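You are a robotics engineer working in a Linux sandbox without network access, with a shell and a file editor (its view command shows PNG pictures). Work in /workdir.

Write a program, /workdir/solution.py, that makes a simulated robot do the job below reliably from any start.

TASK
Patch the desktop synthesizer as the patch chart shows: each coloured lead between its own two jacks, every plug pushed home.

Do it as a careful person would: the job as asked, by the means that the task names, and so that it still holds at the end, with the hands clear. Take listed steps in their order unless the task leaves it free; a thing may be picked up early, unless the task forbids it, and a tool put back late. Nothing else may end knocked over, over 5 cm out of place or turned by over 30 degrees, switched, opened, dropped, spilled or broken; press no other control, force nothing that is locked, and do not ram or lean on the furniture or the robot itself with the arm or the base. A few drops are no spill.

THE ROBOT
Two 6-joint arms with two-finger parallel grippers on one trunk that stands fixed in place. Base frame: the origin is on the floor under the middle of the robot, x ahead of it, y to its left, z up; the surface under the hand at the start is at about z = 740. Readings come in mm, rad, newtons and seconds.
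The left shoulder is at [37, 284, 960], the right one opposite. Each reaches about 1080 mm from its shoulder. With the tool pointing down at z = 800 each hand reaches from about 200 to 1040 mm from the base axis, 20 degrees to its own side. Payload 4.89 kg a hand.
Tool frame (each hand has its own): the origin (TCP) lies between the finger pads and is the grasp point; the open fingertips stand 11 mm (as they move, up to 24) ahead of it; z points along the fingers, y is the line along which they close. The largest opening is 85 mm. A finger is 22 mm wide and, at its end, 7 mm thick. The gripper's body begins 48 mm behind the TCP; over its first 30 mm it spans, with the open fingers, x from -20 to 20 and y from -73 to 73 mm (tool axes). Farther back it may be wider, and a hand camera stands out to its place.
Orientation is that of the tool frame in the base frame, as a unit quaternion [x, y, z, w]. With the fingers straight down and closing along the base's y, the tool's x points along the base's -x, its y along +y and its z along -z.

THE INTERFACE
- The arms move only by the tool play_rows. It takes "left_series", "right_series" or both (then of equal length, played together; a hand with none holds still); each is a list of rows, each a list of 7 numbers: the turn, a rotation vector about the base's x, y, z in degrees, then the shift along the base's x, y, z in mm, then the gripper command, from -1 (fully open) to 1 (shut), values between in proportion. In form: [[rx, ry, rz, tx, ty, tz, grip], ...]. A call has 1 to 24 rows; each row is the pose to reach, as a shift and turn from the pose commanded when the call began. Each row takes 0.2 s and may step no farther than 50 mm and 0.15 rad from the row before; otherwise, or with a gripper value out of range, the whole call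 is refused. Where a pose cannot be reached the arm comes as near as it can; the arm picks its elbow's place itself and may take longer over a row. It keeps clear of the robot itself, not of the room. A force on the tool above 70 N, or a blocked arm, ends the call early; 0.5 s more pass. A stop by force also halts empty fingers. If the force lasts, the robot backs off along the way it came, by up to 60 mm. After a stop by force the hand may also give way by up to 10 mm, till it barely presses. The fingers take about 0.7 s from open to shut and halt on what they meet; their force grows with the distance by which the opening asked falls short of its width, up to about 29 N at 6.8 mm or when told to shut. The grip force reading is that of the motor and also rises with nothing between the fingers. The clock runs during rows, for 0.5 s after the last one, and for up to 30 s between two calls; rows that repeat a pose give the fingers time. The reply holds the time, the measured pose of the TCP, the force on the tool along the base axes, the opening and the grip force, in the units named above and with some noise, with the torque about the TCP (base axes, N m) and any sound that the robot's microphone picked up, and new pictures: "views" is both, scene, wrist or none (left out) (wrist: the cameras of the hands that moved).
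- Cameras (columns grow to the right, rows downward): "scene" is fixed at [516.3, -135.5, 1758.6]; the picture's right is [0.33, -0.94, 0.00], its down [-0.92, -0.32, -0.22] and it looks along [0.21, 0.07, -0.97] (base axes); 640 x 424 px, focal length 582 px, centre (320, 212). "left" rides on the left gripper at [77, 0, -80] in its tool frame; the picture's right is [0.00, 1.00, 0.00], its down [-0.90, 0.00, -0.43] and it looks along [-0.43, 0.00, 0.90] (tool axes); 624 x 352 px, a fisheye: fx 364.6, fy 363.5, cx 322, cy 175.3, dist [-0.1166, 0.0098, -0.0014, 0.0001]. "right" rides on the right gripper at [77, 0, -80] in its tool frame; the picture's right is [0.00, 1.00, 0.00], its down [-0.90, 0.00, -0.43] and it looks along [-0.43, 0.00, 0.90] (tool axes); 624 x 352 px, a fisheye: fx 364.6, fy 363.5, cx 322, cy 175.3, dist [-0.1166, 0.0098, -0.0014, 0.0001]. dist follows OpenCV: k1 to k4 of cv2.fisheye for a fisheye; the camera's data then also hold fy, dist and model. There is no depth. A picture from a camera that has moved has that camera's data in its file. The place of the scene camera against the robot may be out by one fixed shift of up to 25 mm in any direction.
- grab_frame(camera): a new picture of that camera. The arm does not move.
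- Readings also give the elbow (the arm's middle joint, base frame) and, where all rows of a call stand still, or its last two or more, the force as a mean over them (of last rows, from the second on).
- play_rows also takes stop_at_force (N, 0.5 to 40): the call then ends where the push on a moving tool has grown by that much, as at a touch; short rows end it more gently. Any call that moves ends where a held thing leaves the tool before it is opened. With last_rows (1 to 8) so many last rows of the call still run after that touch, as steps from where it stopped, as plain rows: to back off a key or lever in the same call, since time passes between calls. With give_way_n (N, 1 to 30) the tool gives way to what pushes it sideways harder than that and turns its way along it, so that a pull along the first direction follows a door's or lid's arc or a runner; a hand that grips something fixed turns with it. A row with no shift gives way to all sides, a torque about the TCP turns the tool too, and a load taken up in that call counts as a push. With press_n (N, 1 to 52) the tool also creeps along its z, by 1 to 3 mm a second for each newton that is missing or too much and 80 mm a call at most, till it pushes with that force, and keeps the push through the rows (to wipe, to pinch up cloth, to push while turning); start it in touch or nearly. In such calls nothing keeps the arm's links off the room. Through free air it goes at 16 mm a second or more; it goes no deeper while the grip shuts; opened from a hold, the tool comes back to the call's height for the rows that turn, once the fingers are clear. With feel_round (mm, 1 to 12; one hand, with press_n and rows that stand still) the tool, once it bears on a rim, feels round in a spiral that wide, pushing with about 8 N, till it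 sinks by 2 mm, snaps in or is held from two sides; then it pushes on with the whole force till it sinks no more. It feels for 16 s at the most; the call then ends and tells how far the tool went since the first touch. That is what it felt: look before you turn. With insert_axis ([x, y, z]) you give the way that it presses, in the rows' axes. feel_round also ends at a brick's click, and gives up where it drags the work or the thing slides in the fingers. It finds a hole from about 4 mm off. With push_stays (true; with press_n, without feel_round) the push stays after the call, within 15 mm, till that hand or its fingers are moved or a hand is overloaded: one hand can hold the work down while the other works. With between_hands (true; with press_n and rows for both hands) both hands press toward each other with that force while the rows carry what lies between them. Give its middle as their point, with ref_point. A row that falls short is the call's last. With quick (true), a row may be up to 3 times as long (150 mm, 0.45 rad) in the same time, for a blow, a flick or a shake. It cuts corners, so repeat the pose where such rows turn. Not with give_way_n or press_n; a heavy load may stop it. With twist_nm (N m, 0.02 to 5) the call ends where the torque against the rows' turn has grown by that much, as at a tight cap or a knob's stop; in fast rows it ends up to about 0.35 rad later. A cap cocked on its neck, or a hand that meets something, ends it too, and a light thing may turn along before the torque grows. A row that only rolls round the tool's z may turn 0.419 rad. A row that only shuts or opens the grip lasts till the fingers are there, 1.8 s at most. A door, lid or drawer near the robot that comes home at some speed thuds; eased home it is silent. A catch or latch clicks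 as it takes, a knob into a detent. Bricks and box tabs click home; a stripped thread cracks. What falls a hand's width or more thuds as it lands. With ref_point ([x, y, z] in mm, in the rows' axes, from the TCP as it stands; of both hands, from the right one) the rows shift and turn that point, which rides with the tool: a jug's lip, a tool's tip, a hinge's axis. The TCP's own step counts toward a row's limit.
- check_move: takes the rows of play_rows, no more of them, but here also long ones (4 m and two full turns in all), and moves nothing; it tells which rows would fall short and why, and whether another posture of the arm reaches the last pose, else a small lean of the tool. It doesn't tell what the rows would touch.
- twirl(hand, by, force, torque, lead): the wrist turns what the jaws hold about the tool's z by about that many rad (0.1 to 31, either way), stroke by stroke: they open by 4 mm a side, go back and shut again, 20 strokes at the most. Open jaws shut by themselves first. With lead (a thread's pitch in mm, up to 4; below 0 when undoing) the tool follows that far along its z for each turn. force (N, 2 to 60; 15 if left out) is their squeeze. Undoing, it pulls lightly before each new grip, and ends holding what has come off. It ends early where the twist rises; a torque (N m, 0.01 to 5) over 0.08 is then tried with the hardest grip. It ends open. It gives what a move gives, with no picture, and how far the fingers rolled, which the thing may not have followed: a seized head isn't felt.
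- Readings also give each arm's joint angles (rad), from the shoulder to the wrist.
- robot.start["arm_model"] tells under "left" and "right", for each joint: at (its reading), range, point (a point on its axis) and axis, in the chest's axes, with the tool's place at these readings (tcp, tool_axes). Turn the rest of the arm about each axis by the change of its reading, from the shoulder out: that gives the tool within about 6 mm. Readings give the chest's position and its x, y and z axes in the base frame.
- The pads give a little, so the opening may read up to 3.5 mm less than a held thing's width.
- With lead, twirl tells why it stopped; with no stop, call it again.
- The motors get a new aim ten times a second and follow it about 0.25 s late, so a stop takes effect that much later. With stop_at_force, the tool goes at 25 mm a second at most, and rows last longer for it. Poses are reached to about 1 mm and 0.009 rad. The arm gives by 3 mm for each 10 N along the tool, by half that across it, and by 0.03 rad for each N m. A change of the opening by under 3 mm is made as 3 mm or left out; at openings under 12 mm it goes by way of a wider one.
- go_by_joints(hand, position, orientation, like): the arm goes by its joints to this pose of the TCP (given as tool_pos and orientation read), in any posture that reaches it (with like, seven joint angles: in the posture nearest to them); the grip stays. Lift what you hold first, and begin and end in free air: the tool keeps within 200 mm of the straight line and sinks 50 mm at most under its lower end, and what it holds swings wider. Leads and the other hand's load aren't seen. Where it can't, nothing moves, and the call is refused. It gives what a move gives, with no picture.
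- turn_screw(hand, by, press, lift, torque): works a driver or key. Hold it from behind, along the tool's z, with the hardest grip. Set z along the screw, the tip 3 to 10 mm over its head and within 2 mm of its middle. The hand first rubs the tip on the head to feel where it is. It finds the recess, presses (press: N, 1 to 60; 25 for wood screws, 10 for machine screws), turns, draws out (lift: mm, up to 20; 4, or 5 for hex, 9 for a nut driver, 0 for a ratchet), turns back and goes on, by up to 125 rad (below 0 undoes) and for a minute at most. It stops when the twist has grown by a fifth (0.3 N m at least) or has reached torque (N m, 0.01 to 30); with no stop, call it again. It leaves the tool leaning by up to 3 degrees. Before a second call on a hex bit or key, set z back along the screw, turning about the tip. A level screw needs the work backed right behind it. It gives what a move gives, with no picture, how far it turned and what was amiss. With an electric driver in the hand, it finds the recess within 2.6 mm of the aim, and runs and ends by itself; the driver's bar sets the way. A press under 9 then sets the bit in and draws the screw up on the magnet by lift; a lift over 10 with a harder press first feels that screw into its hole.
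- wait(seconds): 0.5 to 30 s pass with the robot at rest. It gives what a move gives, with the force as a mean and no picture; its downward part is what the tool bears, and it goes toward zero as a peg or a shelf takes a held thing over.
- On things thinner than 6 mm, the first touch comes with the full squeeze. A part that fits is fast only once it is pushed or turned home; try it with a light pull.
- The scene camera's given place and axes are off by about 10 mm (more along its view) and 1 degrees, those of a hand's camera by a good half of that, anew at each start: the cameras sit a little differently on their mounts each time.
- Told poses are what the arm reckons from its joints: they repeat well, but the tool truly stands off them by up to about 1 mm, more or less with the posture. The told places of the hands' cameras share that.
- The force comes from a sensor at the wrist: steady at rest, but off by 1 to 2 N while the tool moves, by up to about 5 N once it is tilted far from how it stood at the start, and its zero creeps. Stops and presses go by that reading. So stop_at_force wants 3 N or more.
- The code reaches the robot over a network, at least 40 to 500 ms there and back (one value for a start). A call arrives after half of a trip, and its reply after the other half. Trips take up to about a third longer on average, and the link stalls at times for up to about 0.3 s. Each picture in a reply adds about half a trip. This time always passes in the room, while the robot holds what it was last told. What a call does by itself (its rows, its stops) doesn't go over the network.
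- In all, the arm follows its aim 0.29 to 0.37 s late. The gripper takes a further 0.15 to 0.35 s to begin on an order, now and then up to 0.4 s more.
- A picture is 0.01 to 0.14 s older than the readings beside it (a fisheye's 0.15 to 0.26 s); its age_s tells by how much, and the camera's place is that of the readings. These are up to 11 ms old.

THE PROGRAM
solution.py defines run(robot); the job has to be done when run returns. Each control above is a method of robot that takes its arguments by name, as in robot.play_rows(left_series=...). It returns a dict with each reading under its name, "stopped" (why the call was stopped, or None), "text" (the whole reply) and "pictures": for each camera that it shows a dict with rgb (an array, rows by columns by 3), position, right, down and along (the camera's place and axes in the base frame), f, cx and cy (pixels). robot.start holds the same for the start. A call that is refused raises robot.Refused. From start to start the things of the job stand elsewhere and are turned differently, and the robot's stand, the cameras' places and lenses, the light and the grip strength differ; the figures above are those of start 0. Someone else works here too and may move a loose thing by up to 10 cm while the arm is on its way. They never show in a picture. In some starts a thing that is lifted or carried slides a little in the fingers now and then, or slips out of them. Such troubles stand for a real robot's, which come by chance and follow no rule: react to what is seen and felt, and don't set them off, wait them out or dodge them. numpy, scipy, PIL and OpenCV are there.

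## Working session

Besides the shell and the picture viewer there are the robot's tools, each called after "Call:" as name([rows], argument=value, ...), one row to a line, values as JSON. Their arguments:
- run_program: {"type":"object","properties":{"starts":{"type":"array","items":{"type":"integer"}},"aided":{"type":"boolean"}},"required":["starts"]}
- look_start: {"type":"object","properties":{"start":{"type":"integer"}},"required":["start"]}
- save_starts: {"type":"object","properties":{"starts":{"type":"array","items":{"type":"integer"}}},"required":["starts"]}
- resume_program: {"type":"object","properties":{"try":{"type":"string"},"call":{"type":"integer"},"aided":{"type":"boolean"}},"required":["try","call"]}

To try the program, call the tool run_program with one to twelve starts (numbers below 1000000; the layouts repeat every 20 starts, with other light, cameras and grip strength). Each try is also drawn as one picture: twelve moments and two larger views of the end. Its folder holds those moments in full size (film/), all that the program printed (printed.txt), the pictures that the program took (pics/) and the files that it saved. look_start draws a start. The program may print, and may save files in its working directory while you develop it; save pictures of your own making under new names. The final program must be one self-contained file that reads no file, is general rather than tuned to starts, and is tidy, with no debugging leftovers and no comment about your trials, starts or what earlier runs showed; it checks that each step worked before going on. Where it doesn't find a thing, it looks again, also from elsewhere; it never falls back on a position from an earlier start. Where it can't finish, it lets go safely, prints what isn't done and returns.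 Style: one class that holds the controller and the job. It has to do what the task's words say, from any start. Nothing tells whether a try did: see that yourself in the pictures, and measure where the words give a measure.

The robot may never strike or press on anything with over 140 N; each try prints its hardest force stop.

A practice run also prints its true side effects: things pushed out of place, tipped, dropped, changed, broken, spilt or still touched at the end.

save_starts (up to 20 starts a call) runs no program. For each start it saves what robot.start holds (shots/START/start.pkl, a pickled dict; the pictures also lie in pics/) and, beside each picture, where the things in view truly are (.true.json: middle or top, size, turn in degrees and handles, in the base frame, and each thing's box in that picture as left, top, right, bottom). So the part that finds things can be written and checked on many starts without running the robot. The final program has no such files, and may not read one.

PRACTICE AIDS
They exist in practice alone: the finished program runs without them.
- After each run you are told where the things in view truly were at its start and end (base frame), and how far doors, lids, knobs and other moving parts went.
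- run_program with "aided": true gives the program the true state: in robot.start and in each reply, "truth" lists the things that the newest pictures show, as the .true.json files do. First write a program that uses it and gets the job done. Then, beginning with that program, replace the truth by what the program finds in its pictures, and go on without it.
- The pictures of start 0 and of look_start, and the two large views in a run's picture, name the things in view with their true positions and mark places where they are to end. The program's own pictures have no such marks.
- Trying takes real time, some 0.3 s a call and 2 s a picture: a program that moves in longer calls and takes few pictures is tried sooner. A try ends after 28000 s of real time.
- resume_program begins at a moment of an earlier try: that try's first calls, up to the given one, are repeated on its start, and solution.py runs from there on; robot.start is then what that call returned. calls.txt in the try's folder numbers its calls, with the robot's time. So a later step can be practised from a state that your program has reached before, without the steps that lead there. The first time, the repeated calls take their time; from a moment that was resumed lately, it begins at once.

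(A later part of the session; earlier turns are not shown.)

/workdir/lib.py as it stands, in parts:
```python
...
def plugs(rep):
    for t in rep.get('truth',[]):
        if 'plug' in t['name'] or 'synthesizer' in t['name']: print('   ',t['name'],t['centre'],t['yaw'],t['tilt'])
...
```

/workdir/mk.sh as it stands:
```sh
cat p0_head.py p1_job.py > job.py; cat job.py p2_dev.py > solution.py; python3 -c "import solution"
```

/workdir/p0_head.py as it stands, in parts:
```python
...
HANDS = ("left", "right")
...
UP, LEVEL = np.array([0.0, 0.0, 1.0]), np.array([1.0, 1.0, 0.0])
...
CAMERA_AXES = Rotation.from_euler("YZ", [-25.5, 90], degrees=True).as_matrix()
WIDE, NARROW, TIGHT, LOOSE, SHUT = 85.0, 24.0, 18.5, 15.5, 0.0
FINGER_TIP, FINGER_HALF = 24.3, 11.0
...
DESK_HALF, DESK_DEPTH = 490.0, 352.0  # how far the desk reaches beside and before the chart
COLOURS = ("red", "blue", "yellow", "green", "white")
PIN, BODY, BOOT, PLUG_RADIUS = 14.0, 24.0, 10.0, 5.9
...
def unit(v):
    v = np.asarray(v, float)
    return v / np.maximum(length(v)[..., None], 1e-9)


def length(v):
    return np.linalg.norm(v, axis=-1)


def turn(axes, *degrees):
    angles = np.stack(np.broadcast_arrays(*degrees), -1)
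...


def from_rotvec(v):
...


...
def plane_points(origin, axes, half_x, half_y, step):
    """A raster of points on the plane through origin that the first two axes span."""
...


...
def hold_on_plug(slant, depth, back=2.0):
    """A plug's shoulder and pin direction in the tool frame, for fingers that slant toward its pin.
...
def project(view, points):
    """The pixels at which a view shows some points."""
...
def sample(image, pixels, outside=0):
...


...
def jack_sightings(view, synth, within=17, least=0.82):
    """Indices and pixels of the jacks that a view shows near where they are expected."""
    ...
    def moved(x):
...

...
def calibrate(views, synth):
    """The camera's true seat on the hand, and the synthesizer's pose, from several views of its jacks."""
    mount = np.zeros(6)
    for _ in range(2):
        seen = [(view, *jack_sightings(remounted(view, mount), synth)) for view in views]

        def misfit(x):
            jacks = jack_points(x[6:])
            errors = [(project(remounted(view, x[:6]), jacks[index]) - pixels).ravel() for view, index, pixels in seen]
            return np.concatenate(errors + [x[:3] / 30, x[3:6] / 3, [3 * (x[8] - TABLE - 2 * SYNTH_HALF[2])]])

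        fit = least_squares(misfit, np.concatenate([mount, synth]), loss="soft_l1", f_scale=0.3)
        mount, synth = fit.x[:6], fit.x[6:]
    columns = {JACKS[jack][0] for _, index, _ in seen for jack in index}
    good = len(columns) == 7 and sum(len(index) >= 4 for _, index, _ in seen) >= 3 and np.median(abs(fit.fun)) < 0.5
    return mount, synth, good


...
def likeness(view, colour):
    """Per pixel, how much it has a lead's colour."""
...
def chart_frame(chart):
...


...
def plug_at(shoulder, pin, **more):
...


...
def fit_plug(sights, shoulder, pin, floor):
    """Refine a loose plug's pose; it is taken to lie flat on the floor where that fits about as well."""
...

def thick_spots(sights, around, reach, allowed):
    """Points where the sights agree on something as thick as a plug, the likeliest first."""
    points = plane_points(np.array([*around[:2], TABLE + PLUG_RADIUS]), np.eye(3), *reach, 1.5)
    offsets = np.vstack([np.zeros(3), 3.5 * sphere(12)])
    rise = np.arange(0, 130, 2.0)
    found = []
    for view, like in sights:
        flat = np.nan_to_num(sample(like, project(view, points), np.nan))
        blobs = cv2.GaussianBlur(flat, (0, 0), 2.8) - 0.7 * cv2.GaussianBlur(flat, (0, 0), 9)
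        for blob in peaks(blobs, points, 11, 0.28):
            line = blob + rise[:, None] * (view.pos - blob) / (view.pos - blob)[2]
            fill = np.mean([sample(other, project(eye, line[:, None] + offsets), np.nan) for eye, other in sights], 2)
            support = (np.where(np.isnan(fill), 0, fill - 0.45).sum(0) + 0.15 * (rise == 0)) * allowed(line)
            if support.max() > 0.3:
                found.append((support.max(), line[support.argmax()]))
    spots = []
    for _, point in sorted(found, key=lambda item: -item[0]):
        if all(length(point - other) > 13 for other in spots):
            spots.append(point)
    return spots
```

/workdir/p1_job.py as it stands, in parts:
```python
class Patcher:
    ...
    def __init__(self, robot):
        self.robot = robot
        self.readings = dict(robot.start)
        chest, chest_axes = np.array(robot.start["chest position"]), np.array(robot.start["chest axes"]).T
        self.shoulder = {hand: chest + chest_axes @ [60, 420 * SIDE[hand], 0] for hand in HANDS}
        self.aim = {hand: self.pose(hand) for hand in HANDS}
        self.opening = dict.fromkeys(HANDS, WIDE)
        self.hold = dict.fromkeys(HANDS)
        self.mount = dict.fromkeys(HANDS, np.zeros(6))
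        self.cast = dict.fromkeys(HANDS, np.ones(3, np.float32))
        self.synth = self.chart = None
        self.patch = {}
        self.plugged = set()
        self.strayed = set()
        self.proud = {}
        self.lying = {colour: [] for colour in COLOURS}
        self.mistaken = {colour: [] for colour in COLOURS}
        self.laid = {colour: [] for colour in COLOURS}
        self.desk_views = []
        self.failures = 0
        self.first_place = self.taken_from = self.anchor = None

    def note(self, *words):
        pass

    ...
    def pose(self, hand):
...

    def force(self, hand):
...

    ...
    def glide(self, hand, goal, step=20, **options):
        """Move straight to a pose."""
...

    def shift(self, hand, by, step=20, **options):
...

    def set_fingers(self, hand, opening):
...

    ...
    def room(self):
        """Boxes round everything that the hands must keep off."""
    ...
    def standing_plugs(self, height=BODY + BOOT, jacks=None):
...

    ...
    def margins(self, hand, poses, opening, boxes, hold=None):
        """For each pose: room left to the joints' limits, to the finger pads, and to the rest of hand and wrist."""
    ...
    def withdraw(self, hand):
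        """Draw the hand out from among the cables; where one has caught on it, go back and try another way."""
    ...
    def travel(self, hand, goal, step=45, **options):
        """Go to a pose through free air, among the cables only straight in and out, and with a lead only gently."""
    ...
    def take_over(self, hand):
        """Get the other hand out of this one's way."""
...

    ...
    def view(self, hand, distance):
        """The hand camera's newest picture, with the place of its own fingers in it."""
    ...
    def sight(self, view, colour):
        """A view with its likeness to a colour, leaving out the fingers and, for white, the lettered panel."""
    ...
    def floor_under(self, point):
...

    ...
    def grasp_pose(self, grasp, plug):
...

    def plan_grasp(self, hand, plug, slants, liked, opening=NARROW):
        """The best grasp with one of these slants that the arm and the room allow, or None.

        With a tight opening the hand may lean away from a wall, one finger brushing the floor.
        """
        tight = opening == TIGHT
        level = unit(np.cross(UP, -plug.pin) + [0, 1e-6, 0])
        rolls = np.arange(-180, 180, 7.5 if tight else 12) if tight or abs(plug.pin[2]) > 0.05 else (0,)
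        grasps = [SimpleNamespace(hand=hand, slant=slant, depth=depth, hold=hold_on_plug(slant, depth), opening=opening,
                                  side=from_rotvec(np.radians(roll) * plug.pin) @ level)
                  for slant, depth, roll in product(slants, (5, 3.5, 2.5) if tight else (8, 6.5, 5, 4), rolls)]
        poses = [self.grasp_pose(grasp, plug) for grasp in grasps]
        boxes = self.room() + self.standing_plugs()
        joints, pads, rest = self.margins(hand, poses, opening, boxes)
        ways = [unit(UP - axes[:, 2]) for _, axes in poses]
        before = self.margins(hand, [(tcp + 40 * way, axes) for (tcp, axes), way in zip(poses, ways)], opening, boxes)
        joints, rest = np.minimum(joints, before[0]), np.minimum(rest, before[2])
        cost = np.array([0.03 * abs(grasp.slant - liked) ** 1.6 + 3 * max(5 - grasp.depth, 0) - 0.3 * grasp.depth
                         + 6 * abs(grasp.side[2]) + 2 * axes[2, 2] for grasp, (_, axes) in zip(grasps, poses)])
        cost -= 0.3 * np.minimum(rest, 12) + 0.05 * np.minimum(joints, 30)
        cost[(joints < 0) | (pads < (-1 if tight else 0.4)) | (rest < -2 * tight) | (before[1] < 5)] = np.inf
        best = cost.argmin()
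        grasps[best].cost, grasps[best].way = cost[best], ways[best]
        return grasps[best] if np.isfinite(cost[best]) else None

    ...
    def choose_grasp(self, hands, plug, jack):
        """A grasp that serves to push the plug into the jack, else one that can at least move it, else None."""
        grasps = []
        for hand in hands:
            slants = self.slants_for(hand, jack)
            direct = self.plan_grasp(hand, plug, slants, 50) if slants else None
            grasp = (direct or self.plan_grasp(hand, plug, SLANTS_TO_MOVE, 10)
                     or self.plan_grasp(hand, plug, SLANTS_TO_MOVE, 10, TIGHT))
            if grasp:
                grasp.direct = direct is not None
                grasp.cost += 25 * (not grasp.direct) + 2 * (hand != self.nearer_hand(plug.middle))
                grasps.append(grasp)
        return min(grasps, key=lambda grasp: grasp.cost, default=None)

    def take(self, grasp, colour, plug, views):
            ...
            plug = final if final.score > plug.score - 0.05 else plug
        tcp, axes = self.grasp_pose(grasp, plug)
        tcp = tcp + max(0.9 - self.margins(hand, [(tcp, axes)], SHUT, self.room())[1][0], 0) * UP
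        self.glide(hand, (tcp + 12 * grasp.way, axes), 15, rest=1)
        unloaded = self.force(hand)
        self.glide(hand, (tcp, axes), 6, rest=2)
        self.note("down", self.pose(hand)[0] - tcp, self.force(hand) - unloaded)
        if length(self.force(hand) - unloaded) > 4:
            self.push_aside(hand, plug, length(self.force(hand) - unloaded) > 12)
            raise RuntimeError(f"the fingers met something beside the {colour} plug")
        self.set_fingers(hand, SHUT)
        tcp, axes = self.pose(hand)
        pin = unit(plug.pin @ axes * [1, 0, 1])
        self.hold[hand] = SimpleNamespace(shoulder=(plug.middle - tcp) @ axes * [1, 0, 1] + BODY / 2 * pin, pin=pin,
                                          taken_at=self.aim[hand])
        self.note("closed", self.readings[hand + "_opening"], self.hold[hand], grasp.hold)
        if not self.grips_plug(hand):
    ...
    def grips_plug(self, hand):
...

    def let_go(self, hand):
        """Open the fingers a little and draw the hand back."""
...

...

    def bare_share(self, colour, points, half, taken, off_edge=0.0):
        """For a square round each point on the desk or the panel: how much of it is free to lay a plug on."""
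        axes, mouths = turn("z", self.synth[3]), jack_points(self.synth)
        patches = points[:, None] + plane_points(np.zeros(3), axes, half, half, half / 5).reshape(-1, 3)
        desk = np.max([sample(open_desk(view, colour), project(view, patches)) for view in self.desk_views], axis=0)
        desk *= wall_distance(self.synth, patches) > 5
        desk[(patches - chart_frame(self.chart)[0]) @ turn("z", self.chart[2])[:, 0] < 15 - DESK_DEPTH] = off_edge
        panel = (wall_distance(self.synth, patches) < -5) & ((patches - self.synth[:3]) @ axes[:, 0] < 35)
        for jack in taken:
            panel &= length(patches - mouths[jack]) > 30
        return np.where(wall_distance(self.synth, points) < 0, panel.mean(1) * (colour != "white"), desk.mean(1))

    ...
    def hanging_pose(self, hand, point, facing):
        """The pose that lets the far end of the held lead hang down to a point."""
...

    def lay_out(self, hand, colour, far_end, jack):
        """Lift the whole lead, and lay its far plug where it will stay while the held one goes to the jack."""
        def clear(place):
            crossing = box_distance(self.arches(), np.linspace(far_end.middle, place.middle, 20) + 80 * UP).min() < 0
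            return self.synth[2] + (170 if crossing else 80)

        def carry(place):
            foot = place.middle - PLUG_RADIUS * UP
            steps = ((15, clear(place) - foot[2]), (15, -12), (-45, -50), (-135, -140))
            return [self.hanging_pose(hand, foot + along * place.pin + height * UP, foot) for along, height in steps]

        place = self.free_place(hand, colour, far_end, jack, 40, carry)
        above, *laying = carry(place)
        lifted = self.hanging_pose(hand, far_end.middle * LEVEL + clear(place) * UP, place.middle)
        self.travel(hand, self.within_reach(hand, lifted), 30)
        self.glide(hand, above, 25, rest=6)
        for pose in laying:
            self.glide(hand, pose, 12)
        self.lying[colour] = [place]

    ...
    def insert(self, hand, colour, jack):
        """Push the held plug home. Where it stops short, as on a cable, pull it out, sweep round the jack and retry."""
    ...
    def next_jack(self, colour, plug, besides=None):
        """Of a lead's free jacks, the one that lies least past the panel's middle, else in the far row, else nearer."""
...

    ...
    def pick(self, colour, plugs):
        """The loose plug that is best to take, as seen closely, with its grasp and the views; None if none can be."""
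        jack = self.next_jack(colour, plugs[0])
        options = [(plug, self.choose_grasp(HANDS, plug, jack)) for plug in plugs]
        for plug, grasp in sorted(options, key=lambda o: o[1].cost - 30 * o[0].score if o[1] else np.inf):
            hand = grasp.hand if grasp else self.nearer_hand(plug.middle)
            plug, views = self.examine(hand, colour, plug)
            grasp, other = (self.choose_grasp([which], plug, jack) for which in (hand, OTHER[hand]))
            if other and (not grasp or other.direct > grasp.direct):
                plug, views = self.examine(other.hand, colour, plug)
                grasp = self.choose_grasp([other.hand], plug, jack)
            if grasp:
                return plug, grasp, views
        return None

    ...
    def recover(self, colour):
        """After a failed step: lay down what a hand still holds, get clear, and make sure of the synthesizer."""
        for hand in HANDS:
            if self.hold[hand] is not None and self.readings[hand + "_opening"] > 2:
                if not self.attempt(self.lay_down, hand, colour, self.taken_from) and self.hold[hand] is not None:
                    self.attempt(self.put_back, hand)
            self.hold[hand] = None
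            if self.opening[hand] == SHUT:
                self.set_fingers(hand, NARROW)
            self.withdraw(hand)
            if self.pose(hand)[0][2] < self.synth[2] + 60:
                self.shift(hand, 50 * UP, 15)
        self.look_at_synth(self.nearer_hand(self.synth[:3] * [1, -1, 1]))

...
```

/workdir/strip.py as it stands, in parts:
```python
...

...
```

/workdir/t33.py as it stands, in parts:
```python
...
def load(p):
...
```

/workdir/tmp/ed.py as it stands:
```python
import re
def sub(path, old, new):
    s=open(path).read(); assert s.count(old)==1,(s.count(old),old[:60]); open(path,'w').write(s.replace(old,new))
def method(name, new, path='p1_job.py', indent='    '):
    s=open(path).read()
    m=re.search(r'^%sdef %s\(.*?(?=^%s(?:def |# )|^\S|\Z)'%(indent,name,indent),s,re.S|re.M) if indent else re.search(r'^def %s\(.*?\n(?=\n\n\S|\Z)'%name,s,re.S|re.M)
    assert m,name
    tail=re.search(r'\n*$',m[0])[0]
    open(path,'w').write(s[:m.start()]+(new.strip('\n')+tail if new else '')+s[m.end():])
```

View /workdir/tmp/a.png

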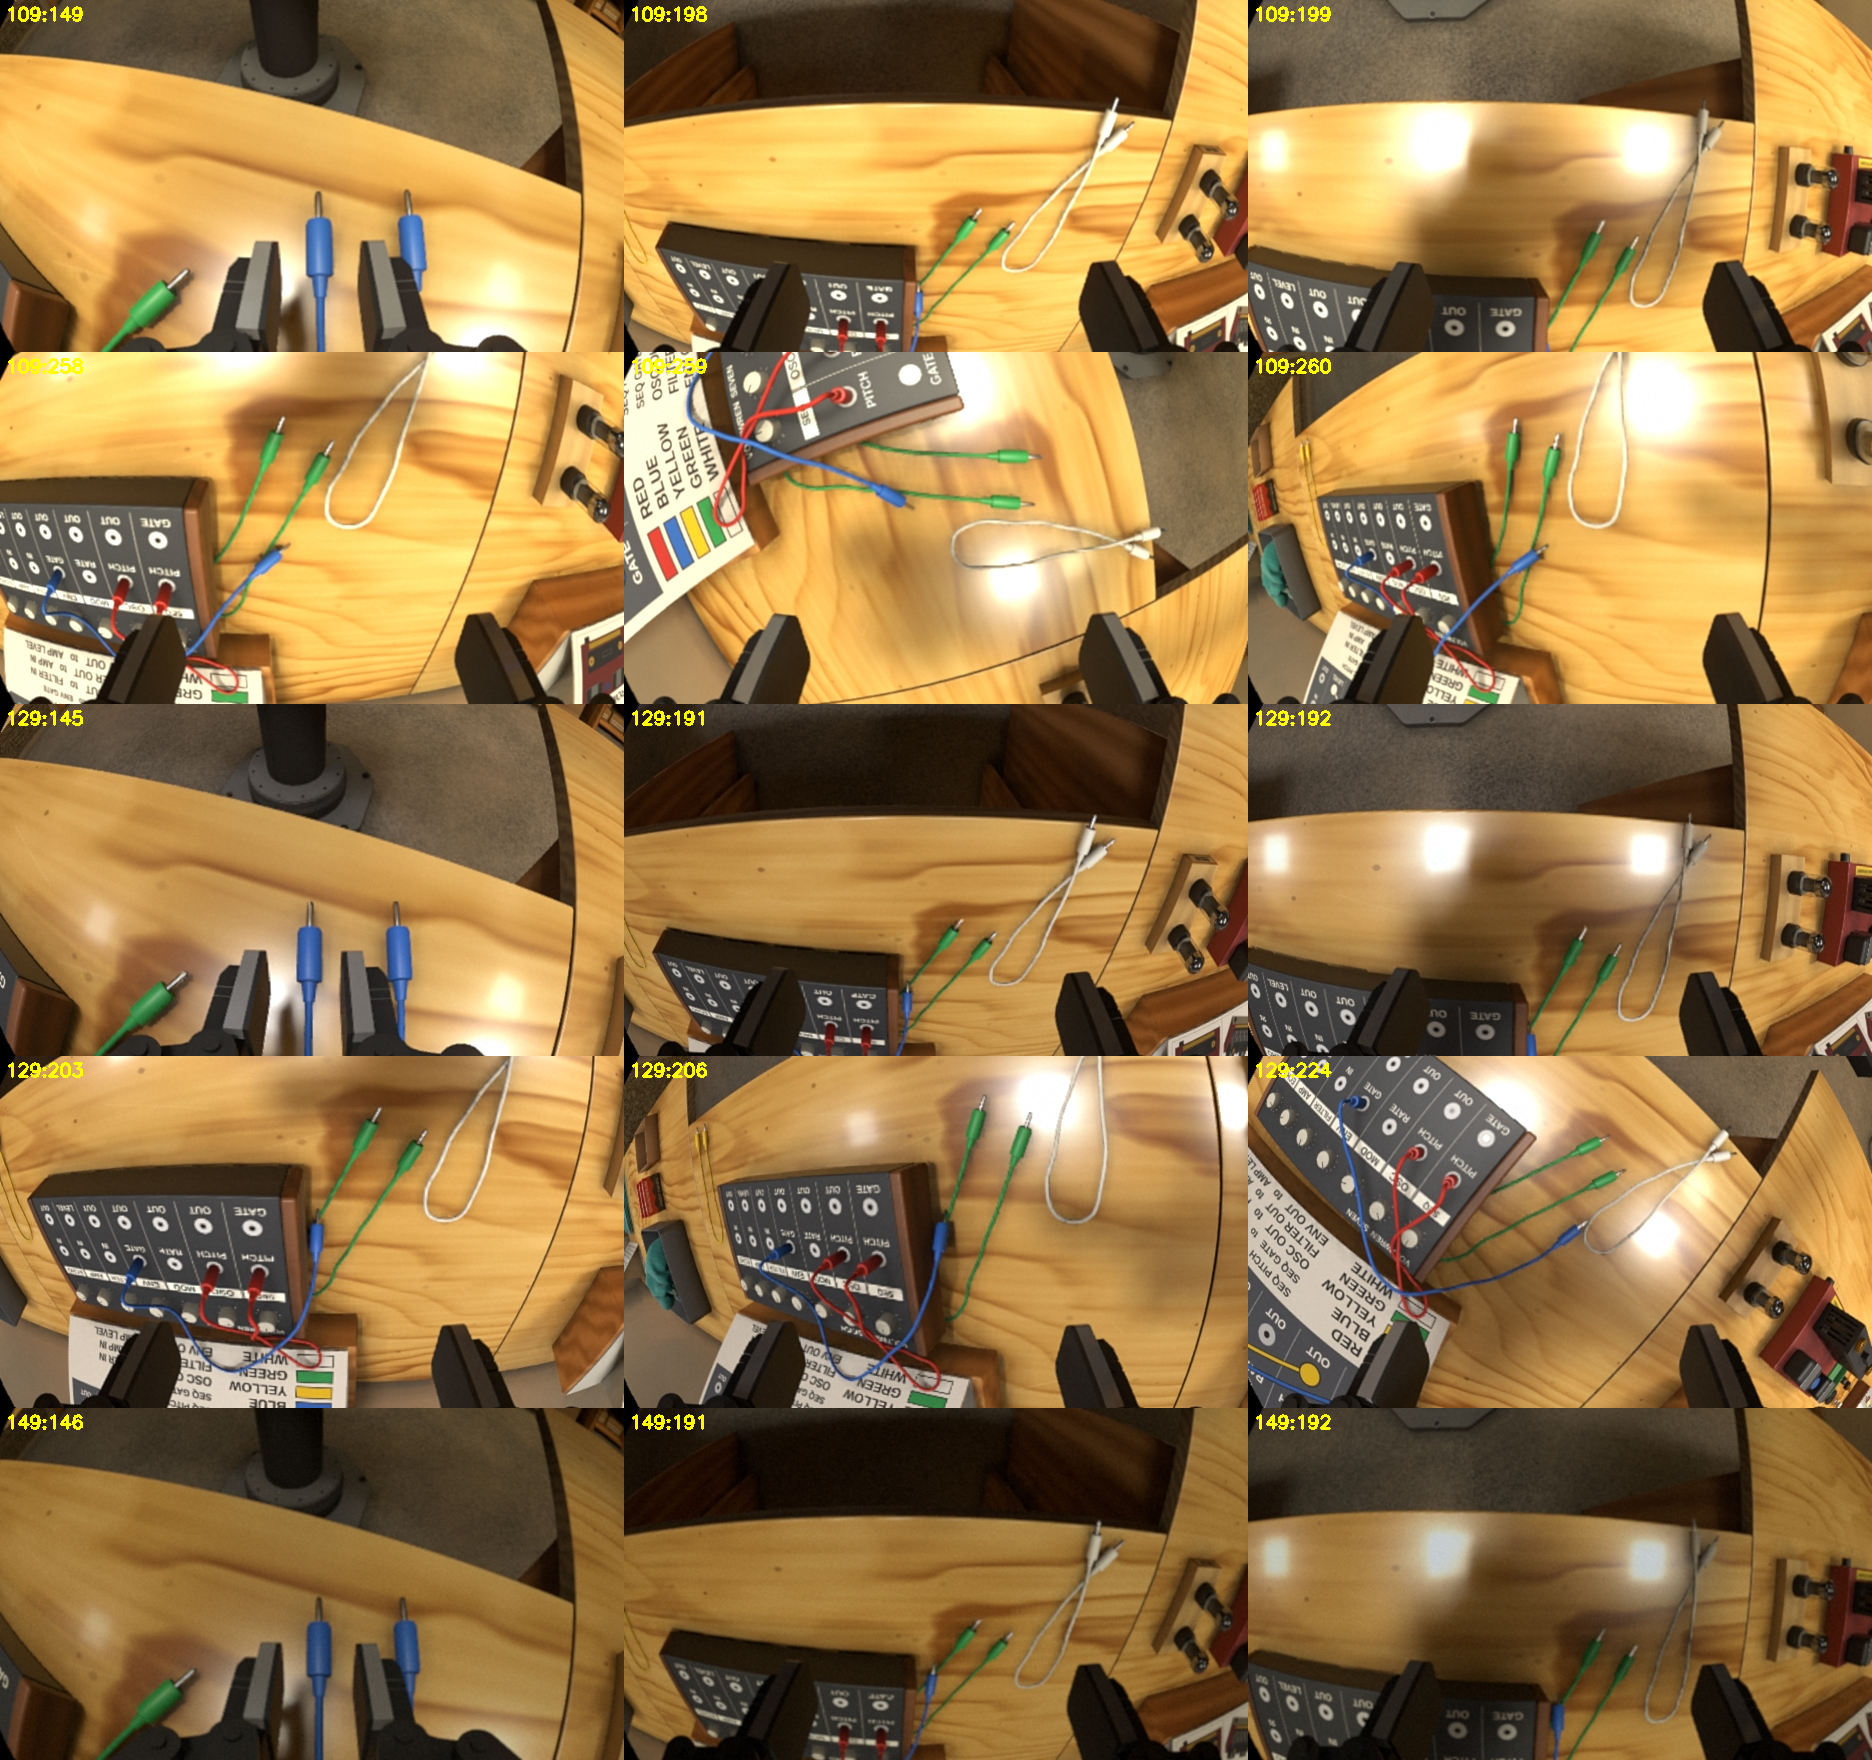

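```bash
cd /workdir && cp p0_head.py tmp/p0_v10.py && cp p1_job.py tmp/p1_v10.py && cat > tmp/e15.py <<'E'
import sys; sys.path.insert(0,'tmp')
from ed import *
H,J='p0_head.py','p1_job.py'
sub(H,'WIDE, NARROW, TIGHT, LOOSE, SHUT = 85.0, 24.0, 18.5, 15.5, 0.0','WIDE, NARROW, TIGHT, LOOSE, SLIT, SHUT = 85.0, 24.0, 18.5, 15.5, 8.0, 0.0')
sub(H,'''    mount = np.zeros(6)
    for _ in range(2):
''','''    # A first look that missed an outer column may have put the grid one column off.
    synth = max((synth + [*turn("z", synth[3]) @ [0, y, 0], 0] for y in (0, -42, 42)),
                key=lambda pose: sum(len(jack_sightings(view, pose)[0]) for view in views))
    mount = np.zeros(6)
    for _ in range(2):
''')
sub(H,'''def thick_spots(''','''def cable_offset(sights, plug):
    """How far off a plug's line its cable runs, a little behind the boot."""
    offsets = np.arange(-8, 8.1, 0.5)[:, None] * unit(np.cross(UP, plug.pin))
    points = plug.shoulder - np.arange(38, 47.0)[:, None, None] * plug.pin - UP + offsets
    fill = np.nan_to_num([sample(like, project(view, points), np.nan) for view, like in sights]).mean((0, 1))
    return offsets[np.argmax(np.convolve(fill, np.ones(7) / 7, "same") - 0.02 * length(offsets))]


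def thick_spots(''')
sub(J,'''        self.laid = {colour: [] for colour in COLOURS}
''','''        self.blocked = {colour: [] for colour in COLOURS}
        self.laid = {colour: [] for colour in COLOURS}
''')
sub(J,'''        With a tight opening the hand may lean away from a wall, one finger brushing the floor.
        """
        tight = opening == TIGHT
''','''        With a tight opening the hand may lean away from a wall, one finger brushing the floor. With a mere slit it
        takes the cable behind the plug.
        """
        tight, back = opening == TIGHT, 27 if opening == SLIT else 2
''')
sub(J,'''        grasps = [SimpleNamespace(hand=hand, slant=slant, depth=depth, hold=hold_on_plug(slant, depth), opening=opening,
                                  side=from_rotvec(np.radians(roll) * plug.pin) @ level)
''','''        grasps = [SimpleNamespace(hand=hand, slant=slant, depth=depth, hold=hold_on_plug(slant, depth, back),
                                  opening=opening, side=from_rotvec(np.radians(roll) * plug.pin) @ level, direct=False)
''')
method('take','''
    def narrowed(self, grasp, colour, plug):
        """After a blocked grasp, one with the fingers less open; after another, one on the cable."""
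        stage = len(self.blocked[colour]) % 3
        if stage:
            grasp.opening = min(grasp.opening, LOOSE + 1)
        return (stage == 2 and self.plan_grasp(grasp.hand, plug, (45, 35, 55, 25), 45, SLIT)) or grasp

    def last_look(self, grasp, colour, plug, views):
        """Where to grasp a plug, with one more view from right above it; the plug must not have moved."""
        sights = [self.sight(view, colour) for view in views + [self.view(grasp.hand, 170)]]
        final = fit_plug(sights, plug.shoulder, plug.pin, self.floor_under(plug.middle))
        self.note("last look", colour, final)
        telling = np.isfinite(sample(sights[-1][1], project(sights[-1][0], plug.middle), np.nan))
        if (telling and final.scores[-1] < 0.22) or length(final.middle - plug.middle) > 6:
            raise RuntimeError(f"the {colour} plug has moved")
        plug = final if final.score > plug.score - 0.05 else plug
        self.note("  cable offset", cable_offset(sights, plug))
        return plug_at(plug.shoulder + cable_offset(sights, plug), plug.pin) if grasp.opening == SLIT else plug

    def take(self, grasp, colour, plug, views):
        """Grasp a plug, or the cable behind it, and lift it a little."""
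        hand, by_cable = grasp.hand, grasp.opening == SLIT
        self.note("grasp", grasp, grasp.opening)
        self.take_over(hand)
        self.withdraw(hand)
        self.opening[hand] = grasp.opening
        tcp, axes = self.grasp_pose(grasp, plug)
        self.travel(hand, (tcp + 40 * grasp.way, axes), rest=2, picture=True)
        plug = self.last_look(grasp, colour, plug, views) if views else plug
        tcp, axes = self.grasp_pose(grasp, plug)
        tcp = tcp + max(0.9 - self.margins(hand, [(tcp, axes)], SHUT, self.room())[1][0], 0) * UP
        self.glide(hand, (tcp + 12 * grasp.way, axes), 15, rest=1)
        unloaded = self.force(hand)
        self.glide(hand, (tcp, axes), 6, rest=2)
        self.note("down", self.pose(hand)[0] - tcp, self.force(hand) - unloaded, self.readings[hand + "_opening"])
        if length(self.force(hand) - unloaded) > (14 if by_cable else 4):
            self.blocked[colour].append(plug.middle)
            self.spread_fingers(hand)
            raise RuntimeError(f"the fingers met something beside the {colour} plug")
        self.set_fingers(hand, SHUT)
        tcp, axes = self.pose(hand)
        pin = unit(plug.pin @ axes * [1, 0, 1])
        self.hold[hand] = SimpleNamespace(shoulder=(plug.middle - tcp) @ axes * [1, 0, 1] + BODY / 2 * pin, pin=pin,
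                                          taken_at=self.aim[hand])
        self.note("closed", self.readings[hand + "_opening"], self.hold[hand], grasp.hold)
        if not (self.grips_something(hand) if by_cable else self.grips_plug(hand)):
            self.blocked[colour].append(plug.middle)
            self.let_go(hand)
            raise RuntimeError(f"the fingers didn't close on the {colour} plug alone")
        self.blocked[colour] = []
        if by_cable:
            # Moved along its own line, the plug would draw its neighbour after it.
            self.laid[colour] += [plug.middle + by * plug.pin for by in range(-100, 101, 50)]
        self.shift(hand, 30 * UP, 10, stop_at_force=20)
''')
method('push_aside','''
    def spread_fingers(self, hand):
        """Open the fingers as far as there is room, to push away what one of them has come down on."""
        boxes = self.room()[1:] + self.standing_plugs()
        free = [width for width in (35, 45, 55) if min(self.margins(hand, [self.aim[hand]], width, boxes)[1:]) > 0]
        self.set_fingers(hand, max(free, default=self.opening[hand]))

    def grips_something(self, hand):
        return self.readings[hand + "_opening"] > 1.5
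''')
sub(J,'if self.hold[hand] is not None and self.readings[hand + "_opening"] > 2:','if self.hold[hand] is not None and self.grips_something(hand):')
sub(J,'''        jack = self.next_jack(colour, plugs[0])
        options = [(plug, self.choose_grasp(HANDS, plug, jack)) for plug in plugs]
        for plug, grasp in sorted(options, key=lambda o: o[1].cost - 30 * o[0].score if o[1] else np.inf):
''','''        def cost(option):
            plug, grasp = option
            blocked = any(length(plug.middle - spot) < 6 for spot in self.blocked[colour][-1:])
            return grasp.cost - 30 * plug.score + 15 * blocked if grasp else np.inf

        jack = self.next_jack(colour, plugs[0])
        for plug, grasp in sorted([(plug, self.choose_grasp(HANDS, plug, jack)) for plug in plugs], key=cost):
''')
sub(J,'''            if grasp:
                return plug, grasp, views
''','''            if grasp:
                return plug, self.narrowed(grasp, colour, plug), views
''')
sub(J,'''        desk[(patches - chart_frame(self.chart)[0]) @ turn("z", self.chart[2])[:, 0] < 15 - DESK_DEPTH] = off_edge
''','''        desk[self.from_edge(patches) < 15] = off_edge
''')
sub(J,'''    def bare_share(''','''    def from_edge(self, points):
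        """How far points lie behind the desk's front edge."""
        return (points - chart_frame(self.chart)[0]) @ turn("z", self.chart[2])[:, 0] + DESK_DEPTH

    def bare_share(''')
sub(J,'''        lifted = self.hanging_pose(hand, far_end.middle * LEVEL + clear(place) * UP, place.middle)
''','''        # The rising lead draws along what is tangled with it, so it is lifted well away from the desk's edge.
        under = far_end.middle * LEVEL + [max(130 - self.from_edge(far_end.middle), 0), 0, 0]
        lifted = self.hanging_pose(hand, under + clear(place) * UP, place.middle)
''')
E
python3 tmp/e15.py && sh mk.sh && python3 strip.py && cat > t35.py <<'E'
from t33 import *
import pickle
P=sorted(glob.glob('runs/032_start115/pics/*.png'))
for k in (3,7,11):
    V=[load(p) for p in P[k:k+4]]
    print(calibrate(V,np.array([741.3,-187.9,790,-2.3])),calibrate(V,np.array([741.3,-145.9,790,-2.3]))[1:])
# cable offset on the touching pair
ims=[]
for ns,m,h in (((12,13,14),(741.5,207.8),209),((24,25,26),(739.1,200.8),209),((42,43,44),(722.9,199.7),216),((60,61,62),(720,188.9),211)):
    V=[pickle.load(open('runs/029_start86/views/%03d.pkl'%n,'rb')) for n in ns]
    pin=turn('z',h)[:,0]; plug=plug_at(np.array([*m,745.9])+12*pin,pin)
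    S=[(v,np.where(v.fingers>0,np.nan,likeness(v,'green')).astype(np.float32)) for v in V]
    o=cable_offset(S,plug); print(o,cable_offset(S[:2],plug))
    row=[]
    for v in V:
        pts=plane_points(plug.shoulder-30*pin-UP,turn('z',h),45,25,0.2); im=sample(v.rgb,project(v,pts))[::-1,::-1,::-1].copy()
        t=o@turn('z',h)[:,1]
        for a,b in ((4,11),(-4,-11)): cv2.rectangle(im,(int(125-5*(t+a)),int(225+5*8)),(int(125-5*(t+b)),int(225+5*17)),(0,0,255),1)
        row.append(im)
    ims.append(np.hstack(row))
cv2.imwrite('tmp/a.png',np.vstack([np.hstack(ims[:2]),np.hstack(ims[2:])]))
E
python3 t35.py
```

```text
1629 lines
(array([ 1.6, -6.8, 11.2, -0.3,  0.2,  0.2]), array([ 737.3, -146. ,  790.1,   -2.6]), np.True_) (array([ 737.3, -146. ,  790.1,   -2.6]), np.True_)
(array([ 2.7, -6.3, 10.8, -0.3, -0.1,  0.4]), array([ 737.4, -146.2,  790.5,   -2.9]), np.True_) (array([ 737.4, -146.2,  790.5,   -2.9]), np.True_)
(array([ 1.7, -6.7, 11.2, -0.3,  0.2,  0.3]), array([ 737.4, -146. ,  790.2,   -2.6]), np.True_) (array([ 737.4, -146. ,  790.2,   -2.6]), np.True_)
[ 0. -0.  0.] [ 0. -0.  0.]
[ 0. -0.  0.] [ 0.2 -0.4  0. ]
[ 0. -0.  0.] [ 0. -0.  0.]
[ 0. -0.  0.] [ 0.3 -0.4  0. ]
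```

View /workdir/tmp/a.png

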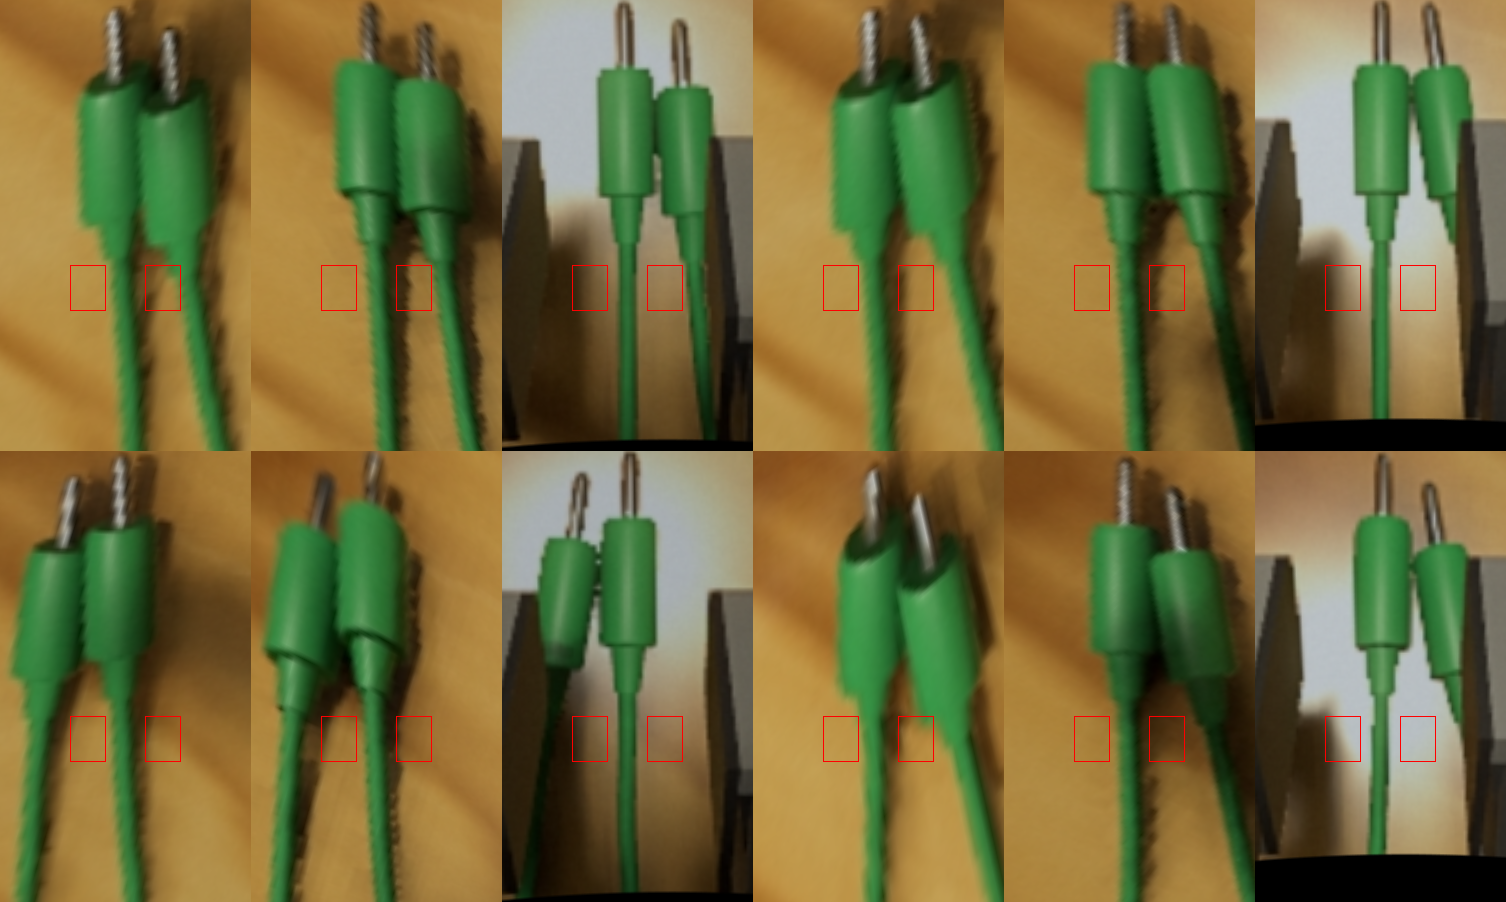

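```bash
cd /workdir && ls && cat mk.sh && wc -l p0_head.py p1_job.py p2_dev.py p3_res.py && cat p3_res.py && cat p2_dev.py
```

```text
__pycache__
base.py
cam.py
dataset.py
dry.py
final.py
job.py
lib.py
mk.sh
mont.py
mt.py
p0_head.py
p1_job.py
p2_dev.py
p3_res.py
p4_watch.py
pics
plan_view.py
pr.py
pr2.py
runs
shots
sm.py
solution.py
start0
stats.py
strip.py
t1.py
t10.py
t11.py
t12.py
t13.py
t14.py
t15.py
t16.py
t17.py
t18.py
t19.py
t2.py
t20.py
t21.py
t22.py
t23.py
t24.py
t25.py
t26.py
t27.py
t28.py
t29.py
t3.py
t30.py
t31.py
t32.py
t33.py
t34.py
t35.py
t4.py
t5.py
t6.py
t7.py
t8.py
t9.py
tmp
vis.py
vw.py
x1.py
x2.py
cat p0_head.py p1_job.py > job.py; cat job.py p2_dev.py > solution.py; python3 -c "import solution"
  528 p0_head.py
 1133 p1_job.py
   67 p2_dev.py
   32 p3_res.py
 1760 total


# ---- resume harness ----
import re, glob
CASES=eval(open('/workdir/tmp/cases.txt').read())
def run(robot):
    clock=robot.start['clock']
    for tr,call in CASES:
        d='/workdir/runs/'+tr
        t=float([l for l in open(d+'/calls.txt') if l.split()[0]==str(call)][0].split()[1])
        if abs(t-clock)<0.3: break
    else: raise SystemExit('no case')
    sts=sorted(int(re.findall(r'state_(\d+)',f)[0]) for f in glob.glob(d+'/state_*.pkl')); st=max(n for n in sts if n<=call)
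    D=Dev(robot); vars(D).update(pickle.load(open(f'{d}/state_{st}.pkl','rb')))
    L=[l for l in open(d+'/notes.txt') if l.startswith('[') and '|' in l and int(l[1:].split('|')[0])<=call]
    colour=[l for l in L if '==== advance' in l][-1].split()[-1]
    t0=time.time()
    if st==call:
        for _ in range(6):
            if colour not in D.unfinished(): break
            D.failures = 0 if D.attempt(D.advance,colour) else D.failures+1
            if D.failures: D.attempt(D.recover,colour)
    else:
        hand=[l for l in L if '] grasp ' in l][-1].split('grasp ')[1].split()[0]
        m=re.search(r'hold \[(.*?)\] (\S+)',[l for l in L if '] closed ' in l][-1]); a=np.radians(float(m[2]))
        D.hold[hand]=SimpleNamespace(shoulder=np.array(list(map(float,m[1].split()))),pin=np.array([np.cos(a),0,np.sin(a)]),taken_at=D.pose(hand))
        D.opening[hand]=SHUT; D.taken_from=plug_at(D.beside_synth(hand),-UP)
        D.anchor=next((jack_points(D.synth)[j]+34*UP for j in D.seated(colour)),None)
        jack=JACKS.index(eval(re.search(r'\(.*?\)',[l for l in L if '] insert ' in l][-1])[0]))
        D.attempt(D.insert,hand,colour,jack)
    D.attempt(D.inspect)
    print(*[l.split(']',1)[1].strip()[:30] for l in open('notes.txt') if 'pushed' in l or 'seat z' in l or 'felt' in l],sep='; ')


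# ---- development hooks ----
import pickle, time, traceback, os
LIMIT=12
np.set_printoptions(precision=2, suppress=True, linewidth=200)
def fmt(w):
    if isinstance(w, SimpleNamespace):
        if hasattr(w,'score'): return 'mid %s head %.0f el %.1f sc %.2f %s'%(w.middle.round(1),np.degrees(np.arctan2(w.pin[1],w.pin[0]))%360,np.degrees(np.arcsin(w.pin[2])),w.score,w.scores)+(' free z %.1f el %.1f sc %.2f'%(w.free.middle[2],np.degrees(np.arcsin(w.free.pin[2])),w.free.score) if hasattr(w,'free') else '')
        if hasattr(w,'slant'): return '%s slant %s depth %s side_z %.2f cost %.1f'%(w.hand,w.slant,w.depth,w.side[2],w.cost)
        if hasattr(w,'shoulder'): return 'hold %s %.1f'%(w.shoulder.round(1),np.degrees(np.arctan2(w.pin[2],w.pin[0])))
    if isinstance(w,list): return str(np.array(w))
    if isinstance(w,(float,np.floating)): return '%.2f'%w
    return str(w)
class Spy:
    def __init__(s,r): s.r=r; s.start=r.start; s.Refused=r.Refused; s.n=0; s.truth={}; s.clock=0
    def __getattr__(s,name):
        def call(**k):
            rep=getattr(s.r,name)(**k); s.n+=1; s.clock=rep.get('clock',s.clock)
            if rep.get('truth') is not None: s.truth=rep['truth']
            return rep
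        return call
class Dev(Patcher):
    def __init__(s,robot):
        super().__init__(Spy(robot)); s.f=open('notes.txt','w'); s.nv=0; os.makedirs('views',exist_ok=True)
    def note(s,*words):
        if words[0]=='seat' and s.robot.truth:
            h=[h for h in HANDS if s.hold[h]][0]; s.robot.grab_frame(camera=h); T=[x for x in s.robot.truth if 'plug' in x['name']]
            if T: x=min(T,key=lambda x:length(x['centre']-s.pose(h)[0])); words=('  seat z',x['centre'][2],'tilt',x['tilt'])
        t='[%d|%.0f|v%d] '%(s.robot.n,s.robot.clock,s.nv)+' '.join(map(fmt,words))
        p=[w for w in words if isinstance(w,SimpleNamespace) and hasattr(w,'score')]
        T=[x for x in s.robot.truth if 'plug' in x['name']]
        if p and T:
            c=p[0].shoulder-10*p[0].pin; x=min(T,key=lambda x:length(x['centre']-c)); e=c-x['centre']
            t+=' || %s along %.1f side %.1f z %.1f tilt %s'%(x['name'][:3],e@p[0].pin,np.cross(p[0].pin,e)[2],e[2],x['tilt'])
        s.f.write(t+'\n'); s.f.flush()
    def view(s,hand,distance):
        v=super().view(hand,distance); s.nv+=1
        d=SimpleNamespace(**{k:x for k,x in vars(v).items() if k!='told'}); d.hand=hand; d.tool=s.pose(hand); d.truth=s.robot.truth; d.hold=s.hold[hand]; d.synth=s.synth; d.call=s.robot.n; d.opening=s.readings[hand+'_opening']; d.plugged=set(s.plugged); d.chart=s.chart
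        pickle.dump(d,open('views/%03d.pkl'%s.nv,'wb')); return v
    def attempt(s,step,*a):
        try: step(*a)
        except KeyboardInterrupt: raise
        except Exception as e:
            if not isinstance(e,RuntimeError): s.note(traceback.format_exc())
            s.note('TROUBLE',step.__name__,e); s.troubles=getattr(s,'troubles',0)+1; print(str(e)[:50])
            if s.troubles>=LIMIT: raise KeyboardInterrupt('too many')
            return False
        return True
    def play(s,hand,poses,rest=0,picture=False,**o):
        try: r=super().play(hand,poses,rest,picture,**o)
        except RuntimeError as e: s.note('PLAY',e); raise
        if picture and s.hold[hand] is not None:
            T=[x for x in s.robot.truth if 'plug' in x['name']]; tcp,ax=s.pose(hand); h=s.hold[hand]
            if T:
                c=tcp+ax@(h.shoulder-10*h.pin); x=min(T,key=lambda x:length(x['centre']-c))
                s.note('    held truth',x['name'][:3],'true-est',np.array(x['centre'])-c,'tilt',x['tilt'],'yaw',x['yaw'],'est tilt %.1f'%np.degrees(np.arccos(abs((ax@h.pin)[2]))),'open',s.readings[hand+'_opening'])
        return r
    def advance(s,colour):
        pickle.dump({k:getattr(s,k) for k in ('mount','cast','synth','chart','patch','plugged','lying','first_place','opening')},open('state_%d.pkl'%s.robot.n,'wb'))
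        s.note('==== advance',colour)
        return super().advance(colour)
def run(robot):
    d=Dev(robot); t=time.time()
    try: d.work()
    except BaseException: d.note(traceback.format_exc()); print(traceback.format_exc()[-60:])
    print('clock',d.robot.clock,'real',round(time.time()-t))
```

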